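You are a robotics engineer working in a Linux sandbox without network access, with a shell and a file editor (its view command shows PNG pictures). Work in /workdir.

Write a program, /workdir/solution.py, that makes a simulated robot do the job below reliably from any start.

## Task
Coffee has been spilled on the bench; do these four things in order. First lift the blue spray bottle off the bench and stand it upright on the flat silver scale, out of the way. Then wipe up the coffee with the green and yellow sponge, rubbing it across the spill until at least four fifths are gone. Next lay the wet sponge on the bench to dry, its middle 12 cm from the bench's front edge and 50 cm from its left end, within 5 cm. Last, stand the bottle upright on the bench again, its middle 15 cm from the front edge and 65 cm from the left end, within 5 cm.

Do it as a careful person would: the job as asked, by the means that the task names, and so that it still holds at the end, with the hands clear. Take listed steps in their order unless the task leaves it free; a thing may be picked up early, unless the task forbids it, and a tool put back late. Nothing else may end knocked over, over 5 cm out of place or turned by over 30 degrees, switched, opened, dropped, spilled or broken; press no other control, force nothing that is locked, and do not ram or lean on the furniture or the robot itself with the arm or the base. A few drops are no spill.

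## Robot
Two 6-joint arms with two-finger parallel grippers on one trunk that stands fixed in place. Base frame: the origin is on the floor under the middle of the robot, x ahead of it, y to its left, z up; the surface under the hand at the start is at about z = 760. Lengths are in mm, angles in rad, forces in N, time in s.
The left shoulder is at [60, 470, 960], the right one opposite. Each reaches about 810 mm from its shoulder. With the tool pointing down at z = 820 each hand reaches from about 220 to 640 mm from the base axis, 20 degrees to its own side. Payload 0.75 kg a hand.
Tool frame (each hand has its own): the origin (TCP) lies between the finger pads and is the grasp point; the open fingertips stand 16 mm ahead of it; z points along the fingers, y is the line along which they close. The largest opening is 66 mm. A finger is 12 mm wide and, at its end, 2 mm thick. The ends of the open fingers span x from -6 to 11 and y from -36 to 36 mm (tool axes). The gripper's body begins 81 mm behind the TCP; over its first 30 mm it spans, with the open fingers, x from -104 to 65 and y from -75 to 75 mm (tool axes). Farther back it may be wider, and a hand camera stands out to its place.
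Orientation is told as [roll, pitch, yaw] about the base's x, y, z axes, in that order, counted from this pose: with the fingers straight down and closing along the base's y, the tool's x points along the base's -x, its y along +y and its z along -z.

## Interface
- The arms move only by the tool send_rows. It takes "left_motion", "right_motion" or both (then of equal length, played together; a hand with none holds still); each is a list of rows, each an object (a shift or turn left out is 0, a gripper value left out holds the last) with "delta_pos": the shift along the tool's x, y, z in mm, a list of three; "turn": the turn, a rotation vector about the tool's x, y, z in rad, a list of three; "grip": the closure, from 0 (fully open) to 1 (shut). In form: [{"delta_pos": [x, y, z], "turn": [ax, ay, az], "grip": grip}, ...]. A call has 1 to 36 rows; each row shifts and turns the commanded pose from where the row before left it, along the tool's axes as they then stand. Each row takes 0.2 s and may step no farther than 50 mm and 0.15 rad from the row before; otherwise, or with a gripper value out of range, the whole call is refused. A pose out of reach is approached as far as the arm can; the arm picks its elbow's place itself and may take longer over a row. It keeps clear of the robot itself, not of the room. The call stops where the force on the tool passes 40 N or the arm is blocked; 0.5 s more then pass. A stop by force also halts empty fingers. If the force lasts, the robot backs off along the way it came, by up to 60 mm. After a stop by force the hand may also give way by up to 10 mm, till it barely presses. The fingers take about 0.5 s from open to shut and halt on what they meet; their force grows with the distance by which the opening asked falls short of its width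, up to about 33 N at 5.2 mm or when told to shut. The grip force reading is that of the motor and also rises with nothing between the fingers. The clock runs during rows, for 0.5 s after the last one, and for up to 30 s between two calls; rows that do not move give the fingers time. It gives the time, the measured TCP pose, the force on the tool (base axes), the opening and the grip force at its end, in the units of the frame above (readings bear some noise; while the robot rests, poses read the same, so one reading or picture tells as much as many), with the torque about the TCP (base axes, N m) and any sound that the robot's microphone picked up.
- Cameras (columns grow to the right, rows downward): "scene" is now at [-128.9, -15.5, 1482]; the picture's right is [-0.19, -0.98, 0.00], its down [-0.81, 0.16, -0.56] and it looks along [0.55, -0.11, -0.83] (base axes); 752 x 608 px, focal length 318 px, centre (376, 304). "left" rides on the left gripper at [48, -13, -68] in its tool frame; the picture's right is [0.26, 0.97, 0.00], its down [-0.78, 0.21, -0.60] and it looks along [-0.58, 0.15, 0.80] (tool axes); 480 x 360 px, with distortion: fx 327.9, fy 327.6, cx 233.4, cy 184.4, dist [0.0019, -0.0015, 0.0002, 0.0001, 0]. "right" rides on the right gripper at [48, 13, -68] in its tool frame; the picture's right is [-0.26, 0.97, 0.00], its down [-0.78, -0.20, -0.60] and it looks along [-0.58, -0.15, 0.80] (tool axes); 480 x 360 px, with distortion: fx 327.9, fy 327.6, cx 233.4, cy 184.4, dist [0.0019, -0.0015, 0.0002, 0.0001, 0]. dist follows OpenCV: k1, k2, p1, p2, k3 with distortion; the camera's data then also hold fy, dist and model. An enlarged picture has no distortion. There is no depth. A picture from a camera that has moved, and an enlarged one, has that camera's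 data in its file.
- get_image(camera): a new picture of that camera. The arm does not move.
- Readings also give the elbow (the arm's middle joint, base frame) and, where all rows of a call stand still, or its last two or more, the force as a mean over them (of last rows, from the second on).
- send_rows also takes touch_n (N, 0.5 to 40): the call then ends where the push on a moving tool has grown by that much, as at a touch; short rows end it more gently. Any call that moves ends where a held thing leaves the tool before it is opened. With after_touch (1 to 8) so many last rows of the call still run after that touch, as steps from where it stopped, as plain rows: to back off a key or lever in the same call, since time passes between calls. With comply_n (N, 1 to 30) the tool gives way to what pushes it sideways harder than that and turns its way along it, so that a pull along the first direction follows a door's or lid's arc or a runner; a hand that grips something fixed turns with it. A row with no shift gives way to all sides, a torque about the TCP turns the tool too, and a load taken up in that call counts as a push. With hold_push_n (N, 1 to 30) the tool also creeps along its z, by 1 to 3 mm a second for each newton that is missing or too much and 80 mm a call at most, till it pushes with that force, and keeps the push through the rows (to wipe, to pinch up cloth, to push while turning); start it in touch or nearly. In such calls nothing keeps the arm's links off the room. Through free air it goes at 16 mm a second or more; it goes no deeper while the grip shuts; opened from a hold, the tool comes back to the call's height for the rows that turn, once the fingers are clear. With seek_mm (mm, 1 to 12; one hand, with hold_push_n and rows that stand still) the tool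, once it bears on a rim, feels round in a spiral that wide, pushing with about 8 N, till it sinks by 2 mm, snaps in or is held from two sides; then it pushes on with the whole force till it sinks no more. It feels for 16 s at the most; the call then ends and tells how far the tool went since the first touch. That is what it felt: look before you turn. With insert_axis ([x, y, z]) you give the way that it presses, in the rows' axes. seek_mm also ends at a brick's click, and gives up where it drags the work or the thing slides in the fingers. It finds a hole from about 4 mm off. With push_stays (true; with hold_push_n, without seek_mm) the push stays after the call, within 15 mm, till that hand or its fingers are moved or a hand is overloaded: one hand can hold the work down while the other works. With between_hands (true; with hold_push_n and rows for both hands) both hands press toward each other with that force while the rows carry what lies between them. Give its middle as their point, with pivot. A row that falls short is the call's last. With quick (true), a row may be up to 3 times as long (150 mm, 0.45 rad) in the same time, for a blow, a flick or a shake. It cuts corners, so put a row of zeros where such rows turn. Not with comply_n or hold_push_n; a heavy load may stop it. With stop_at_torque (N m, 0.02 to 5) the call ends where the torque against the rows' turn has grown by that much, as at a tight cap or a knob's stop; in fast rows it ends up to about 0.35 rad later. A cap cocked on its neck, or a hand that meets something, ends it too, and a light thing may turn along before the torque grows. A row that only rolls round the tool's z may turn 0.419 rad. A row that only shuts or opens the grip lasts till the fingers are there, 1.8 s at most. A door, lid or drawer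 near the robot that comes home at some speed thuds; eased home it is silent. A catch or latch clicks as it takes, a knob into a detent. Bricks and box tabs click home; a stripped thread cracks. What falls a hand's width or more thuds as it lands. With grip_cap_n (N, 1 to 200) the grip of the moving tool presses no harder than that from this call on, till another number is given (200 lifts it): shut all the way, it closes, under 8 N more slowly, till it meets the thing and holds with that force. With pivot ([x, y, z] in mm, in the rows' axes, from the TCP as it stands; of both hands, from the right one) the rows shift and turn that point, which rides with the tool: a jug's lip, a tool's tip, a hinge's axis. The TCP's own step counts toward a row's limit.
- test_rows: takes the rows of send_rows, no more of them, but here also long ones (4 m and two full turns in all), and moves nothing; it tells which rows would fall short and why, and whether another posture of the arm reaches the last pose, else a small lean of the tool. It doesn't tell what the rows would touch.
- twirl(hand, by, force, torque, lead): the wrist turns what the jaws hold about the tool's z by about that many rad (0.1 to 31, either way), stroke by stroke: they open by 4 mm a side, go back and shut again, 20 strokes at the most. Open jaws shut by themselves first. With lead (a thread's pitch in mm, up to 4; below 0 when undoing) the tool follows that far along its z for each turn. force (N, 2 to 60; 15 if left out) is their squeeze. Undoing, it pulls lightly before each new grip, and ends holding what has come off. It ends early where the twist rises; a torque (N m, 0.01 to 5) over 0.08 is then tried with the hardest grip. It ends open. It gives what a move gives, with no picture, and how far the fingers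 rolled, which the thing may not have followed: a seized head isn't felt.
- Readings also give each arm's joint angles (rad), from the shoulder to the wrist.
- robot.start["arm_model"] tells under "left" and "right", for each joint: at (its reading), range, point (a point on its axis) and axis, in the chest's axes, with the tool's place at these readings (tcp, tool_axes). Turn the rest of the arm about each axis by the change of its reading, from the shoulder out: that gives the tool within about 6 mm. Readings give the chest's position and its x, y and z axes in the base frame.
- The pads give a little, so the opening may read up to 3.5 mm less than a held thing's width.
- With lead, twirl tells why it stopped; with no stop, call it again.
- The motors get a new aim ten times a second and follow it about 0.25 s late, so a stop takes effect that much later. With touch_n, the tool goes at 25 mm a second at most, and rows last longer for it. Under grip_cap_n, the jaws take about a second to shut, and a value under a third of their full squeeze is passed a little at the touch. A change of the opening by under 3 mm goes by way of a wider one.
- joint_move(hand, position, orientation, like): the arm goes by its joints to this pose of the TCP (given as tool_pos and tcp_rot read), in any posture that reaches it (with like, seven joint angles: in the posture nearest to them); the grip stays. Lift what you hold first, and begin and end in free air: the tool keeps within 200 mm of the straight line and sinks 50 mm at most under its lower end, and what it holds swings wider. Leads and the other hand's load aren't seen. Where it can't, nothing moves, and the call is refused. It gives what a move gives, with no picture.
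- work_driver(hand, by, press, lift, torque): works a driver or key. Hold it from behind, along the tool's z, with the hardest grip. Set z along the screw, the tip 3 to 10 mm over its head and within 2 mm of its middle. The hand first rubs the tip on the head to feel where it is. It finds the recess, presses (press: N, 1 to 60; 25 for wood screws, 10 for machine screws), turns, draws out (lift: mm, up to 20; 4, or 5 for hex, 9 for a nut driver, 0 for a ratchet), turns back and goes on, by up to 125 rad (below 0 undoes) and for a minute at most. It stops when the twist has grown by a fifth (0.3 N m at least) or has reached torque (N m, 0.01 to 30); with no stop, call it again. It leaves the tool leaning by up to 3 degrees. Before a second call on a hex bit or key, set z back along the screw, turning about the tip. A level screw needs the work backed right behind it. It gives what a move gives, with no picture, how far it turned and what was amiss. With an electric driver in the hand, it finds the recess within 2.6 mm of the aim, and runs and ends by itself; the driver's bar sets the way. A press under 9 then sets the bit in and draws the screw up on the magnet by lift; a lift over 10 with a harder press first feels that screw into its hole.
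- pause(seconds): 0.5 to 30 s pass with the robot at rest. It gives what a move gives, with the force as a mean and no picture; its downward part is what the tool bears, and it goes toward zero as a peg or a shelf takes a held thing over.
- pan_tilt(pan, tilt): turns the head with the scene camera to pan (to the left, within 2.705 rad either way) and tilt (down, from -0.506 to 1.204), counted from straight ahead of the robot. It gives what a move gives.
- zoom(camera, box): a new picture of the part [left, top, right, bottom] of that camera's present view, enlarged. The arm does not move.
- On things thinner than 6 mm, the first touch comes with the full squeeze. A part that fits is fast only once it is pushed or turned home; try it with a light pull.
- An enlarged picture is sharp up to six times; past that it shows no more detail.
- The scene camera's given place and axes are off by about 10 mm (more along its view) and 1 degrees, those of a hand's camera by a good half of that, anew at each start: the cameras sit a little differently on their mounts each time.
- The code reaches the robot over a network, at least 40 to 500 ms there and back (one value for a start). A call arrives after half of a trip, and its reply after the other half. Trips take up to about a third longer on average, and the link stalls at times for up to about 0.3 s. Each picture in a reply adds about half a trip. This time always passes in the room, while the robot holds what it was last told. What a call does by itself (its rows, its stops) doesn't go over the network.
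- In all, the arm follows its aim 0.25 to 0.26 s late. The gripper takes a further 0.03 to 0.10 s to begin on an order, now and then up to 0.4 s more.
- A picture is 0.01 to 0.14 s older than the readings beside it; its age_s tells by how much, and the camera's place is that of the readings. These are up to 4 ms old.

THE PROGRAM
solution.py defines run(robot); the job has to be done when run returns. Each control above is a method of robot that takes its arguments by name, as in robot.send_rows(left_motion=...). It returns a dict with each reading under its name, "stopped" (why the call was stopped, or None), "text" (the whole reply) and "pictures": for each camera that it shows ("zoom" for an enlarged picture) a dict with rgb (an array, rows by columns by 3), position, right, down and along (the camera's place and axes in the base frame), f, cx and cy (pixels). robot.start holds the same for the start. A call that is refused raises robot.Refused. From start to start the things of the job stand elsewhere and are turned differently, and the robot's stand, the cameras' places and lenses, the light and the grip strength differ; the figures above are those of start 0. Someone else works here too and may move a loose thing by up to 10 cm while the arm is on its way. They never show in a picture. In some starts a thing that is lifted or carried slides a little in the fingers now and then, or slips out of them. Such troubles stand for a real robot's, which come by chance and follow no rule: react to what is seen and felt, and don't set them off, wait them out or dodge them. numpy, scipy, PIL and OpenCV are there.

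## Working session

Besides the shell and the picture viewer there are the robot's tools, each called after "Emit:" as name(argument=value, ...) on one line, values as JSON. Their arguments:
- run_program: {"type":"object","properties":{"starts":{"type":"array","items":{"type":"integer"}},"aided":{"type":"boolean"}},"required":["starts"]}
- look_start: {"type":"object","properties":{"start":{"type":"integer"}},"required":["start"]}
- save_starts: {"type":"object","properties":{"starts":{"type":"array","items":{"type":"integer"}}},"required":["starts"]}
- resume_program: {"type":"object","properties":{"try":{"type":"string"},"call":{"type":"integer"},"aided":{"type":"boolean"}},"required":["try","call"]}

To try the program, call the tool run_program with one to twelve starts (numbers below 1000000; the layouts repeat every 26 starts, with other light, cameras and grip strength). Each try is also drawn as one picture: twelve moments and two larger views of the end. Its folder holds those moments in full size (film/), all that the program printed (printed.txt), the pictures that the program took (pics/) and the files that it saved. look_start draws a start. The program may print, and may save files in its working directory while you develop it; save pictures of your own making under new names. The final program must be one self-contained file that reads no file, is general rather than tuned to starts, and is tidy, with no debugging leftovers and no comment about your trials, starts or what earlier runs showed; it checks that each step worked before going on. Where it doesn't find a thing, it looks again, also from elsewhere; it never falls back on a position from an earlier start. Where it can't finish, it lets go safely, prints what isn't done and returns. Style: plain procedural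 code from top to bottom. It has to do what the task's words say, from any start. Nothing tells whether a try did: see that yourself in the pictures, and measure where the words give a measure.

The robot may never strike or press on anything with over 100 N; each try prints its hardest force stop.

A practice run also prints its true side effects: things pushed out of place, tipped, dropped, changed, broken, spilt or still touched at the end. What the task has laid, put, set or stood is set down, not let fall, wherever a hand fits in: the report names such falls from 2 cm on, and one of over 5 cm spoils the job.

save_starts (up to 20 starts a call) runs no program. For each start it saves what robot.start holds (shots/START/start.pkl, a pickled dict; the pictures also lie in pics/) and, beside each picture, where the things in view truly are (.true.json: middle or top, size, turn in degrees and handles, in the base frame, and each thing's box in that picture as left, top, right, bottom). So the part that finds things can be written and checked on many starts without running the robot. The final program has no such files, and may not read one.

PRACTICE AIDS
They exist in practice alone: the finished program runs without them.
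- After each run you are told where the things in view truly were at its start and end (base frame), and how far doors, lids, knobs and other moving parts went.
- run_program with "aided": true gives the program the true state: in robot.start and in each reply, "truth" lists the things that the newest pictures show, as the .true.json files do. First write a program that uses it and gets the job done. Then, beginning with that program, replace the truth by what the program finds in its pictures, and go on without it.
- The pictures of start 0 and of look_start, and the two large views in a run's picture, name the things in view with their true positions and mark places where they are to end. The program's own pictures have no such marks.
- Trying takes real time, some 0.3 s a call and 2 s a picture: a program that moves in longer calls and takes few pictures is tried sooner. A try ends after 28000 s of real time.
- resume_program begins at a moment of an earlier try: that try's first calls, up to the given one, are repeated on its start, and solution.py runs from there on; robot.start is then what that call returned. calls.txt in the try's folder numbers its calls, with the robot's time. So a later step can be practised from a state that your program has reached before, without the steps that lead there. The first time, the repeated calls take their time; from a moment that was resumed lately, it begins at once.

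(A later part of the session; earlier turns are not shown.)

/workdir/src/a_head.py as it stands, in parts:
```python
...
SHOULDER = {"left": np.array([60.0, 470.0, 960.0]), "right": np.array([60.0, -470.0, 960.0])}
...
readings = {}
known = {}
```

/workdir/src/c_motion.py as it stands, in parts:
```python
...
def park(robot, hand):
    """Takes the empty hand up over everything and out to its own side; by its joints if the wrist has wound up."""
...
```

```bash
cd /workdir; cat src/e_task.py; cat src/z_debug.py; cat build.sh
```

```text
# ---------------------------------------------------------------- planning a grip

def awkwardness(hand, pos, rot, thing, lifting):
    """The arm's strain, plus the bottle's weight far out on the arm, or a sponge arm's nearness to the scale."""
    if thing is BOTTLE:
        excess = (np.linalg.norm((pos - SHOULDER[hand])[:2]) - (610 if lifting else 645)) / 30
    else:
        wrist = SHOULDER[hand] + wrist_from_shoulder(hand, pos, rot)
        arm = np.r_[np.linspace(pos, wrist, 3), np.linspace(wrist, SHOULDER[hand], 12)]
        excess = (170 - np.linalg.norm((arm - known["scale"][0])[:, :2], axis=1).min()) / 40
    return strain(hand, pos, rot) + max(excess, 0) ** 2


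def plan_grip(thing, pos, rot, destinations, finals=np.radians(np.arange(-180, 180, 15))):
    """The easiest way to grip the thing across its y axis and carry it to the destinations.

    Gives its cost, the hand, the tool's turn from the thing (0 or pi), its lean and its heading at the destinations.
    """
    best = (np.inf,)
    height = BENCH_Z + thing["carried at"]
    for hand, flip, lean in itertools.product(SHOULDER, (0.0, np.pi), np.linspace(0, thing["most lean"], 9)):
        heading = heading_of(rot[:, 0]) + flip
        start = np.r_[pos[:2], height], attitude(heading, lean)
        first = awkwardness(hand, *start, thing, True)
        grip_cost = 0.6 * lean / thing["most lean"] + 0.3 * known["failed"].count((hand, flip, lean))
        if abs(wrap(heading - outward(hand, pos))) > np.radians(110) or first + grip_cost > best[0]:
            continue
        for final in finals[abs(wrap(finals - outward(hand, destinations[0]))) < np.pi / 2]:
            ends = [(np.r_[place[:2], height], attitude(final, lean)) for place in destinations]
            worst = max(awkwardness(hand, *pose, thing, False) for pose in way(start, ends[0], 12) + ends)
            turning = 0.07 * abs(wrap(final - heading)) + 0.03 * abs(wrap(final - outward(hand, destinations[0])))
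            best = min(best, (max(first, worst) + grip_cost + turning, hand, flip, lean, final))
    return best


def plan_carry(thing, pos, rot, destinations, stopover):
    """The plan for the grip and where it leads.

    That is the first destination, or the stopover if the way is much easier in two legs with a grip for each.
    """
    plan, place = plan_grip(thing, pos, rot, destinations), destinations[0]
    limit, least = plan[0] - 0.5 * 4 ** known["stopovers"], np.inf
    for yaw in np.radians(np.arange(0, 180, 30)):
        first = plan_grip(thing, pos, rot, [stopover], np.array([yaw, yaw - np.pi]))
        second = plan_grip(thing, stopover, about_z(yaw), destinations) if first[0] < limit else (np.inf,)
        if second[0] < limit and first[0] + second[0] < least:
            least, plan, place = first[0] + second[0], first, stopover
    if plan[0] == np.inf:
        raise RuntimeError(f"neither arm reaches the {thing['name']}")
    known["grip"] = plan[1:4]
    return plan[1:], place


def grip_pose(pos, rot, grip, flip, lean):
    """The point at which the thing is held, and the tool's rotation then."""
    return pos + tilt_of(rot).T @ rot @ grip, rot @ attitude(flip, lean)


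def put_back(robot, hand):
    """Sets down what the fingers still hold, where it was last on the bench or the scale."""
    if "rest" in known and 8 < readings[hand + "_opening"] < 63:
        pos, rot = tool_pose(hand)
        move(robot, hand, np.r_[known["rest"][:2], pos[2]], rot, 10.0)
        if "sponge grip" in known:
            move(robot, hand, np.r_[known["rest"][:2], BENCH_Z + known["sponge grip"][1][2]], rot, 6.0)
        else:
            lower_till_borne(robot, hand, 120)


def leave_sponge(robot, hand):
    """Opens a hand that is down at the sponge and takes it off. If the sponge comes along, it is set down again.

    A fingertip that rises past the sponge's edge may snag on it, so fingers that held it first slide off its end.
    """
    if tool_pose(hand)[0][2] > BENCH_Z + 70:
        return
    first = -SPONGE_SLIDE if readings[hand + "_opening"] < 63 else 0.0
    set_grip(robot, hand, 0.0)
    low, tool = tool_pose(hand)
    lengthwise = about_z(heading_of(tool[:, 1]) - np.pi / 2)
    for slide in (first, SPONGE_SLIDE, -SPONGE_SLIDE, -SPONGE_SLIDE):
        for shift in ((slide, 0, 3), (slide, 0, 42), (0, 0, 42)):
            move(robot, hand, low + lengthwise @ shift, tool, 9.0)
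        if not sponge_clings(robot, hand, low + tool @ FINGERTIPS - 14 * UP, lengthwise):
            return
        move(robot, hand, low, tool, 6.0)
    raise RuntimeError("the sponge clings to the fingers")


def let_go(robot):
    """Sets down whatever a hand holds, opens it and parks it."""
    for hand in SHOULDER:
        if np.linalg.norm(tool_pose(hand)[0] - PARK[hand]) > 30:
            for action in (put_back, leave_sponge, release, park):
                try:
                    action(robot, hand)
                except (RuntimeError, robot.Refused) as trouble:
                    print(f"While letting go: {trouble}")
    known.pop("rest", None)
    known.pop("sponge grip", None)


# ---------------------------------------------------------------- the bottle

def short_of_bottle(hand, pos, rot, flip, lean):
    """The tool's pose for a last look at the bottle; a little to the camera's side, to see past its head."""
    tcp, tool = grip_pose(pos, rot, BOTTLE_GRIP, flip, lean)
    return tcp + tool @ (70, 20 if hand == "right" else -20, -55 - 30 * np.sin(lean)), tool


def bottle_viewpoint(hand, pos, rot, flip, lean):
    """A tool pose, short of the bottle and over its top, from which the hand camera sees all of it aslant."""
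    headings = outward(hand, pos) + np.radians(np.arange(-60, 61, 10))
    views = [(pos + about_z(heading) @ (-150, 0, 262), attitude(heading, np.radians(18))) for heading in headings]
    aslant = abs(wrap(headings - heading_of(rot[:, 0]) - flip)) - 0.5 - 0.2 * (len(known["failed"]) % 3)
    near = short_of_bottle(hand, pos, rot, flip, lean)
    costs = np.array([max(strain(hand, *pose) for pose in way(near, view, 10)) for view in views]) + 0.2 * abs(aslant)
    return views[np.argmin(costs)]


def take_bottle(robot, hand, seen, flip, lean):
    """Grips the flat sides of the bottle's head; gives the bottle's pose as the scene camera then has it."""
    travel(robot, hand, *bottle_viewpoint(hand, *seen, flip, lean))
    pos, rot = measure(robot, hand, BOTTLE, *seen, FROM_AFAR)
    near, tool = short_of_bottle(hand, pos, rot, flip, lean)
    if near[2] < pos[2] + 245:
        move(robot, hand, np.r_[near[:2], pos[2] + 262], tool, 25.0)
    move(robot, hand, near, tool, 20.0)
    pos, rot = measure(robot, hand, BOTTLE, pos, rot, FROM_NEAR)
    tcp, tool = grip_pose(pos, rot, BOTTLE_GRIP, flip, lean)
    move(robot, hand, tcp + tool @ (40, 0, -50 - 25 * np.sin(lean)), tool, 15.0)
    move(robot, hand, tcp, tool, 12.0, within=4.0)
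    if not 19 < set_grip(robot, hand, 1.0, grip_cap_n=200) < 29:
        raise RuntimeError("the fingers missed the bottle's head")
    known["rest"] = tool_pose(hand)[0]
    guess = np.r_[(pos - known["biases"][-1])[:2], seen[0][2]], tilt_of(rot).T @ rot
    seen = sight(robot, hand, BOTTLE, *guess, GRIPPED) or (seen[0], guess[1])
    known["biases"].append(pos - seen[0])
    return seen


def bottle_in_hand(robot, hand, held, standing):
    """The pose of the bottle that stood at `standing` when the tool, at the pose `held`, took it."""
    if readings[hand + "_opening"] < 15:
        raise RuntimeError("the bottle slipped out of the fingers")
    pos, rot = tool_pose(hand)
    turn = about_z(Rotation.from_matrix(rot @ held[1].T).as_rotvec()[2])
    expected = standing[0] + pos - held[0], turn @ standing[1]
    return sight(robot, hand, BOTTLE, *expected, HANGING) or expected


def carry_bottle(robot, seen, place):
    """Takes the bottle and stands it on the place, or beside the scale if another grip has to do the rest.

    Its pose and the place are given as the scene camera has them.
    """
    middle, rot = known["scale"]
    side = np.copysign(1.0, seen[0][1] + place[1] - 2 * middle[1])
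    beside = np.r_[middle[:2], BENCH_Z] + rot @ (33, side * (SCALE_HALF[1] + 63), 0)
    (hand, flip, lean, final), place = plan_carry(BOTTLE, *seen, [place], beside)
    standing = take_bottle(robot, hand, seen, flip, lean)
    held = tool_pose(hand)
    rise = BENCH_Z + CARRY_HEIGHT - standing[0][2]
    for height in (12, rise, rise):
        if tool_pose(hand)[0][2] < held[0][2] + height - 5:
            move(robot, hand, held[0] + height * UP, held[1], 10.0)
    if bottle_in_hand(robot, hand, held, standing)[0][2] < BENCH_Z + CARRY_HEIGHT - 16:
        raise RuntimeError("the bottle slid in the fingers")

    tool = about_z(wrap(final - heading_of(standing[1][:, 0]) - flip)) @ held[1]
    move(robot, hand, held[0] + np.r_[(place - standing[0])[:2], rise], tool, 20.0)
    if on_scale(place) and scale_has_moved(robot):
        raise RuntimeError("the scale has been moved")
    known["rest"] = tool_pose(hand)[0]
    pos, rot = bottle_in_hand(robot, hand, held, standing)
    if rot[2, 2] < np.cos(0.16):
        tcp, tool = tool_pose(hand)
        move(robot, hand, tcp + max(place[2] + 20 - pos[2], 0) * UP, tilt_of(rot).T @ tool, 10.0)
        pos, rot = bottle_in_hand(robot, hand, held, standing)
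    tcp, tool = tool_pose(hand)
    move(robot, hand, tcp + place + 8 * UP - pos - rot @ BOTTLE_MIDDLE, tool, 8.0)
    lower_till_borne(robot, hand, 70)
    del known["rest"]
    known["stopovers"] += place is beside
    release(robot, hand)
    park(robot, hand)


# ---------------------------------------------------------------- the sponge

# The sponge is as wide as the open fingers, so they roll in: one goes down beside it and keeps pushing it
# while the other passes its far edge. Each stage is roll, shift across and height over the pose of the grip.
ROLL_IN = ((0.3, 7.5, 43), (0.3, 7.5, 22), (0.29, -5.0, 22), (0.0, -21.0, 9))


def roll_in_pose(tips, tool, side, stage):
    """The tool's pose at or between the stages of rolling in, with the finger on that side (1 or -1) first."""
    roll, shift, height = (np.interp(stage, range(len(ROLL_IN)), column) for column in np.transpose(ROLL_IN))
    across = side * tool[:, 1]
    rot = Rotation.from_rotvec(roll * np.cross(UP, across)).as_matrix() @ tool
    return tips + shift * across + height * UP - rot @ FINGERTIPS, rot


def straddle_sponge(robot, hand, pos, rot, flip, lean):
    """Brings the open fingers down on both sides of the sponge; gives its pose then."""
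    tips, tool = grip_pose(pos, rot, SPONGE_GRIP, flip, lean)
    nearer = np.sign(tool[:, 1] @ (SHOULDER[hand] - tips))
    side = min((nearer, -nearer), key=lambda side: max(strain(hand, *roll_in_pose(tips, tool, side, 1)), 0.3))
    move(robot, hand, *roll_in_pose(tips + 4 * UP, tool, side, 0), 12.0)
    pos, rot = measure(robot, hand, SPONGE, pos, rot, FROM_NEAR)
    tips, tool = grip_pose(pos, rot, SPONGE_GRIP, flip, lean)
    for stage in (0, 1):
        move(robot, hand, *roll_in_pose(tips, tool, side, stage), 5.0, within=2.5)
    rolling = [roll_in_pose(tips, tool, side, stage) for stage in np.linspace(1, 3, 25)[1:]]
    follow(robot, hand, [tool_pose(hand)] + rolling)
    pos, rot = measure(robot, hand, SPONGE, pos + ROLL_IN[-1][1] * side * tool[:, 1], rot, NUDGED)
    tips, tool = grip_pose(pos, rot, SPONGE_GRIP, flip, lean)
    if abs((tips - tool_pose(hand)[0]) @ tool[:, 1]) > 3.5:
        raise RuntimeError("the fingers are not round the sponge")
    move(robot, hand, tips - tool @ FINGERTIPS, tool, 4.0, within=3.0)
    return pos, rot


def tip_sponge(robot, hand, pos, rot, flip, lean):
    """Lays a sponge that stands on its edge flat, by a push from its green side."""
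    tips, tool = grip_pose(pos, rot, 50 * UP, flip, lean)
    tcp = tips - tool @ FINGERTIPS
    move(robot, hand, tcp + 35 * UP, tool, 12.0)
    move(robot, hand, tcp, tool, 8.0, within=4.0)
    move(robot, hand, tcp + 60 * about_z(heading_of(rot[:, 1]))[:, 0], tool, 5.0)
    park(robot, hand)


def take_sponge(robot, shape, seen, plan):
    """Grips the sponge across its width and lifts it.

    Notes the hand, the TCP's offset from the lying sponge as the scene camera has it, and the rotation to work with.
    """
    hand, flip, lean, final = plan
    expected = seen[0] + known["biases"][-1]
    grips = [grip_pose(expected, seen[1], SPONGE_GRIP, flip, share * lean) for share in (1, 0.5, 0)]
    views = [(tips + tool @ (25, 0, -130), tool) for tips, tool in grips]
    travel(robot, hand, *min(views, key=lambda view: max(strain(hand, *view), 0.3)))
    pos, rot = measure(robot, hand, shape, *seen, FROM_AFAR)
    if shape is SPONGE_ON_EDGE:
        tip_sponge(robot, hand, pos, rot, flip, lean)
        raise RuntimeError("the sponge stood on its edge")
    bias = pos - seen[0]
    known["biases"].append(bias)
    if np.linalg.norm(known["biases"][:-1] - bias, axis=1).min() > 22:
        raise RuntimeError("the sponge is not where it was seen")

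    pos, rot = straddle_sponge(robot, hand, pos, rot, flip, lean)
    set_grip(robot, hand, 1.0, grip_cap_n=7)
    held, tool = tool_pose(hand)
    turn = about_z(final - heading_of(rot[:, 0]) - flip)
    known["rest"] = held
    known["sponge grip"] = hand, held - np.r_[(pos - bias)[:2], BENCH_Z], turn @ tool
    move(robot, hand, held + SPONGE_LIFT * UP, tool, 12.0)
    check_sponge(hand)


def check_sponge(hand):
    if not 34 < readings[hand + "_opening"] < 63:
        raise RuntimeError("the sponge is not properly in the fingers")


def move_sponge(robot, place, height, step):
    """Moves the held sponge to this height over a place on the bench."""
    hand, offset, tool = known["sponge grip"]
    move(robot, hand, place + offset + height * UP, tool, step)
    known["rest"] = tool_pose(hand)[0]
    check_sponge(hand)


def put_sponge(robot, place):
    """Lays the held sponge on the place, allowing for how it is seen to sit in the fingers, and parks the hand."""
    move_sponge(robot, place, SPONGE_LIFT, 25.0)
    hand, offset, tool = known["sponge grip"]
    expected = tool_pose(hand)[0] - offset - 4 * UP, about_z(heading_of(tool[:, 1]) - np.pi / 2)
    seen = sight(robot, hand, SPONGE, *expected, PINCHED) or expected
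    move_sponge(robot, place - np.r_[(seen[0] - expected[0])[:2], 0], -1, 6.0)
    del known["sponge grip"], known["rest"]
    leave_sponge(robot, hand)
    release(robot, hand)
    park(robot, hand)


def fetch_sponge(robot, destinations):
    """Takes the sponge with a grip that serves at the destinations, if need be after laying it down on the way."""
    for _ in range(3):
        shape, seen = find_sponge(robot)
        plan, place = plan_carry(SPONGE, *seen, destinations, bench_place(*SPONGE_STOPOVER))
        take_sponge(robot, shape, seen, plan)
        if place is destinations[0]:
            return
        put_sponge(robot, place)
        known["stopovers"] += 1
    raise RuntimeError("no good grip on the sponge was found")


def strokes_over(patch):
    """Places for the sponge's middle that rub it to and fro across the whole patch."""
    low, high = np.percentile(patch, (1, 99), axis=0)
    along = (high - low)[0] / 2 + 8
    aside = max((high - low)[1] / 2 - SPONGE_HALF[1], 4)
    corners = [(1, 1), (-1, 1), (1, 0), (-1, -1), (1, -1), (-1, 0), (0, 0)]
    return [(low + high) / 2 + (x * along, y * aside, 0) for x, y in corners]


# ---------------------------------------------------------------- the four steps
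# Each looks first. It gives True if its work is seen to be done, and else does it and gives False.

def bottle_to_scale(robot):
    if "scale" not in known or scale_has_moved(robot):
        known["scale"] = find_scale(robot)
    middle, rot = known["scale"]
    pan = middle + PAN_BEHIND_MIDDLE * rot[:, 0]
    seen = find_bottle(robot)
    if np.linalg.norm(seen[0] - pan) < 30:
        return True
    carry_bottle(robot, seen, pan)
    return False


def wipe_spill(robot):
    if "spill" not in known:
        known["spill"], known["wipes"] = find_spill(robot), 0
    spill, aside = known["spill"], bench_place(*SPONGE_PLACE)
    coffee = coffee_left(robot, spill)
    if known["wipes"] and len(coffee) < 0.06 * len(spill):
        return True
    strokes = strokes_over(coffee if known["wipes"] else spill)
    if "sponge grip" not in known:
        fetch_sponge(robot, [strokes[0], strokes[3], strokes[4], aside])
    press = min(3 + 2.5 * known["wipes"], 9)
    move_sponge(robot, strokes[0], SPONGE_LIFT, 25.0)
    move_sponge(robot, strokes[0], -press, 6.0)
    for place in strokes[1:]:
        move_sponge(robot, place, -press, 14.0)
    known["wipes"] += 1
    move_sponge(robot, strokes[-1], SPONGE_LIFT, 10.0)
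    move_sponge(robot, aside + (0, 20, 0), SPONGE_LIFT, 25.0)
    return False


def lay_sponge(robot):
    place = bench_place(*SPONGE_PLACE)
    if "sponge grip" not in known:
        shape, (pos, _) = find_sponge(robot)
        if shape is SPONGE and np.linalg.norm(pos - place) < 25:
            return True
        fetch_sponge(robot, [place])
    put_sponge(robot, place)
    return False


def bottle_to_bench(robot):
    place = bench_place(*BOTTLE_PLACE)
    seen = find_bottle(robot)
    if np.linalg.norm(seen[0] + seen[1] @ BOTTLE_MIDDLE - place) < 22:
        return True
    carry_bottle(robot, seen, place)
    return False


def survey(robot):
    for hand in SHOULDER:
        park(robot, hand)
    known["bench"] = find_bench(robot)
    return True


STEPS = (
    ("find the bench", survey),
    ("stand the bottle on the scale", bottle_to_scale),
    ("wipe up the coffee", wipe_spill),
    ("lay the sponge in its place", lay_sponge),
    ("stand the bottle in its place", bottle_to_bench),
    ("see that the sponge is still in its place", lay_sponge),
)


def complete(robot, step):
    """Repeats a step till it is seen to be done; after any trouble the hands let go and it starts afresh."""
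    known.update(grip=None, failed=[], stopovers=0)
    for _ in range(10):
        try:
            if step(robot):
                return True
        except (RuntimeError, robot.Refused) as trouble:
            print(f"Starting afresh, as {trouble}")
            known["failed"].append(known["grip"])
            let_go(robot)
    return False


def run(robot):
    readings.update(robot.start)
    known.clear()
    known.update(arms=robot.start["arm_model"], biases=[np.zeros(3)])
    for number, (_, step) in enumerate(STEPS):
        if not complete(robot, step):
            let_go(robot)
            print("Not done: " + "; ".join(name for name, _ in STEPS[number:]))
            return
    print("All four steps are done.")


# ======== debug tail
import pickle as _pk, time as _time, traceback as _tb
np.set_printoptions(precision=1, suppress=True, linewidth=200)
_log = open("log.txt", "w"); _fits = []; _truth = {}; _calls = [0]
def _p(*a):
    _print(f"[{readings.get('clock', 0):6.1f} c{_calls[0]}]", *a, file=_log, flush=True)
_print = print
def print(*a):
    _p("PRINT", *a); _print(*[str(x)[:110] for x in a])
def _fmt(v):
    if isinstance(v, np.ndarray) and v.shape == (3, 3): return f"<yaw {np.degrees(heading_of(v[:, 0])):.1f} z {np.degrees(v[:2, 2])}>"
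    if isinstance(v, np.ndarray) and v.ndim == 2: return f"<{len(v)} mean {v.mean(axis=0) if len(v) else 0}>"
    if isinstance(v, (tuple, list)): return "(" + ", ".join(_fmt(x) for x in v) + ")"
    if isinstance(v, float): return f"{v:.2f}"
    if isinstance(v, dict): return "{..}"
    return str(v)
def _wrap(name, extra=None):
    if name not in globals(): return
    f = globals()[name]
    def g(*a, **k):
        try: r = f(*a, **k)
        except Exception as e:
            _p(name, "RAISED", repr(e), _keep(a, k, None) if name in ("measure", "find_bottle", "find_sponge") and _last[0] else ""); raise
        x = extra(a, k, r) if extra else ""
        if x is not None: _p(name, "" if r is None else "-> " + _fmt(r), x)
        return r
    globals()[name] = g
def _meas(a, k, r):
    if r is None: return ""
    pos, rot = tool_pose(a[1])
    return f"d {r[0] - a[3]} in tool {(r[0] + (206 if a[2] is BOTTLE else 32) * UP - pos) @ rot}"
_agreement = agreement; _last = [None]; _lastargs = [None]
def agreement(pic, thing, pos, rot):
    r = _agreement(pic, thing, pos, rot); _last[0] = (pic, thing, pos, rot, r); return r
_refine = refine
def refine(pic, thing, pos, rot, spread, *a):
    _lastargs[0] = (pos, rot, spread); return _refine(pic, thing, pos, rot, spread, *a)
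def _keep(a, k, r):
    pic, thing, pos, rot, q = _last[0]
    im = np.ascontiguousarray(pic["rgb"][:, :, ::-1])
    if "unhidden" in pic: im[..., 2] = np.maximum(im[..., 2], 70 * (1 - pic["unhidden"]))
    for c, o in outlines(pic, thing, pos, rot): cv2.polylines(im, [np.round(o * 16).astype(np.int32)], True, (255, 0, 255), 1, cv2.LINE_AA, 4)
    n = len(_fits); cv2.imwrite(f"fit_{n:02d}.jpg", im); _fits.append(0)
    t = _truth.get("glass cleaner bottle" if thing is BOTTLE else "bench sponge"); e = ""
    _pk.dump(dict(pic={x: y for x, y in pic.items() if x != "colours"}, thing=thing["name"], args=_lastargs[0], fit=(pos, rot), truth=t, readings={x: y for x, y in readings.items() if x not in ("pictures", "truth", "text")}), open(f"fit_{n:02d}.pkl", "wb"))
    if r is not None and isinstance(r[0], dict): r = r[1]
    if t and r is not None: e = f"err {r[0] + (r[1] @ (8.5, 0, 112.5) if thing is BOTTLE and 'unhidden' not in pic else 8.5 * r[1][:, 0] + 112.5 * UP if thing is BOTTLE else 16 * UP) - t['centre']}" + (f" tilt {t['tilt']}" if t.get("tilt") else "")
    return f"fit{n} q {np.round(q * 100)} {e}"
for _n in ("find_bench", "find_scale", "plan_carry", "find_spill", "coffee_left", "lower_till_borne", "let_go"): _wrap(_n)
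def _moved(a, k, r):
    pos, rot = tool_pose(a[1]); return f"{a[1][0]} at {pos} err {pos - a[2]} rot {np.degrees(Rotation.from_matrix(rot @ a[3].T).magnitude()):.1f} w {np.linalg.norm(wrist_from_shoulder(a[1], pos, rot)):.0f} F {np.round(readings[a[1] + '_wrist_force'])} op {readings[a[1] + '_opening']}"
_wrap("sponge_clings", lambda a, k, r: _keep(a, k, None) + " truth " + str(_truth.get("bench sponge", {}).get("centre")))
_wrap("send", lambda a, k, r: None)
_wrap("set_grip", lambda a, k, r: f"{tool_pose(a[1])[0]} {readings[a[1] + '_finger_force']}"); _wrap("move", _moved); _wrap("measure", lambda a, k, r: _meas(a, k, r) + " " + _keep(a, k, r)); _wrap("find_bottle", _keep); _wrap("find_sponge", _keep)
_wrap("scale_outline"); _wrap("sight", lambda a, k, r: ("" if r is None else f"d {r[0] - a[3]} ") + _keep(a, k, r))
_follow = follow; _jlog = []
def follow(robot, hand, poses):
    j0, l0 = present_joints(hand), known.get(hand + " lead", 0 * JOINT_LAG); path = [j0]
    for pose in poses: path.append(joints_for(hand, pose, path[-1]))
    _follow(robot, hand, poses)
    _jlog.append(dict(lag=JOINT_LAG, hand=hand, path=np.array(path), lead=l0, end=present_joints(hand), pose=poses[-1], got=tool_pose(hand), opening=readings[hand + "_opening"], force=readings[hand + "_wrist_force"], call=_calls[0], J=forward(hand, path[-1])[2]))
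    _pk.dump(_jlog, open("joints.pkl", "wb"))
class _Spy:
    def __init__(s, r): s.r = r
    def __getattr__(s, n):
        v = getattr(s.r, n)
        if n in ("start", "Refused"): return v
        def g(**k):
            _calls[0] += 1
            r = v(**k)
            for t in r.get("truth") or []: _truth[t["name"]] = t
            return r
        return g
_run = run
def run(robot):
    try: _run(_Spy(robot))
    except Exception: _p(_tb.format_exc()); _print("CRASH")
#!/bin/sh
cd /workdir; cat src/a_head.py src/b_vision.py src/c_motion.py src/d_look.py src/e_task.py > solution.py
[ "$1" = final ] || cat src/z_debug.py >> solution.py
python3 -c "import ast;ast.parse(open('solution.py').read())"
```

```bash
cd /workdir; cp -r src /tmp/src_ctx9_a; cat src/a_head.py src/b_vision.py src/c_motion.py src/d_look.py src/e_task.py > solution.py; cat >> solution.py <<'EOF'


import pickle
def run(robot):
    readings.update(robot.start)
    known.clear()
    known.update(arms=robot.start["arm_model"], biases=[np.zeros(3)])
    for hand in SHOULDER:
        park(robot, hand)
    out = []
    for pan, tilt in ((0.6, 0.95), (0.6, 0.6), (-0.3, 0.6), (-0.3, 0.95), (0.15, 1.2), (0.15, 0.5), (0.15, 0.95)):
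        r = robot.pan_tilt(pan=pan, tilt=tilt)
        g = robot.get_image(camera="scene")
        out.append(dict(pose=(pan, tilt), head=r["head pan, tilt"], pic=g["pictures"]["scene"], truth=g.get("truth"), clock=r["clock"], chest=(r["chest position"], r["chest axes"])))
    pickle.dump(out, open("cal.pkl", "wb"))
EOF
cat t27.py; cat t41.py
```

```text
import json, glob, pickle, sys
from PIL import Image
exec(''.join(open(f'/workdir/src/{n}.py').read() for n in ('a_head','b_vision','c_motion','d_look','e_task')))
np.set_printoptions(precision=1, suppress=True, linewidth=200)
def load(f):
    j = json.load(open(f[:-4] + '.json')); p = {k: np.array(v) if isinstance(v, list) else v for k, v in j.items()}
    p['rgb'] = np.array(Image.open(f).convert('RGB')); return p
if __name__ == '__main__':
    for run in ('019_start1', '016_start0', '017_start19'):
        scenes = sorted(glob.glob(f'runs/{run}/pics/*_scene.png'))
        pic = load(scenes[-3]); cands = sponge_candidates(pic)
        print(run, [c[:2].tolist() for c in cands])
        n = int(scenes[-3].split('/')[-1][:3])
        close = load(f'runs/{run}/pics/{n + 1:03d}_zoom.png')
        for c in cands[:2]:
            for shape in (SPONGE, SPONGE_ON_EDGE):
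                px = project(close, c)
                if (px < 0).any() or (px > close['rgb'].shape[1::-1]).any(): src = pic
                else: src = close
                pose = fit_standing(src, shape, c)
                print('   ', c[:2], src is close, shape is SPONGE, pose[0], round(np.degrees(heading_of(pose[1][:, 0]))), np.round(100 * agreement(src, shape, *pose)))
    ranks = []
    for f in sorted(glob.glob('runs/*/fit_*.pkl')):
        pass
    for n in range(26):
        st = pickle.load(open(f'shots/{n}/start.pkl', 'rb')); pic = st['pictures']['scene']
        tr = json.load(open(glob.glob(f'shots/{n}/pics/*scene.true.json')[0]))
        tr = tr if isinstance(tr, list) else tr.get('things', tr)
        sp = [t for t in tr if t['name'] == 'bench sponge']
        if not sp: ranks.append('-'); continue
        d = [np.linalg.norm(c[:2] - sp[0]['centre'][:2]) for c in sponge_candidates(pic)]
        ranks.append(int(np.argmin(d)) if min(d) < 45 else 'x')
    print(ranks)
import json, glob, re, numpy as np
np.set_printoptions(precision=0, suppress=True, linewidth=200)
T = {}
for s in range(26):
    T[s] = {}
    for c in ('scene','left','right'):
        for t in json.load(open(f'shots/{s}/pics/000_{c}.true.json'))['things']: T[s].setdefault(t['name'], t)
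num = r"-?\d+\.?\d*"
out = {}
for f in sorted(glob.glob("runs/0[234]*/log.txt")):
    n = int(f.split("start")[1].split("/")[0]); txt = open(f).read()
    a = re.search(r"find_bench -> \(\[(.*?)\], <yaw (%s)" % num, txt); b = re.search(r"find_bottle -> \(\[(.*?)\], <yaw (%s)" % num, txt)
    if not a or not b or int(f[5:8]) < 28: continue
    t = T[n % 26]
    if 'glass cleaner bottle' not in t or 'bench front' not in t: continue
    corner = np.array(a[1].split(), float)[:2]; h = np.radians(float(a[2])); R = np.array([[np.cos(h), -np.sin(h)], [np.sin(h), np.cos(h)]])
    bp = np.array(b[1].split(), float)[:2]; by = np.radians(float(b[2])); bp = bp + 8.5 * np.array([np.cos(by), np.sin(by)])
    off = np.array(t['bench front']['top'][:2]) - (410, -450)
    bias = bp - t['glass cleaner bottle']['centre'][:2]
    goal = corner + R @ (150, -650)
    out[n] = (goal - bias - (np.array([370, -100]) + off), bias, np.degrees(h), off)
E_ = np.array([v[0] for v in out.values()])
print(len(E_), "mean", E_.mean(0), "sd", E_.std(0)); print(np.sort(np.linalg.norm(E_, axis=1)))
for n, v in sorted(out.items(), key=lambda kv: -np.linalg.norm(kv[1][0]))[:8]: print(n, v)
```

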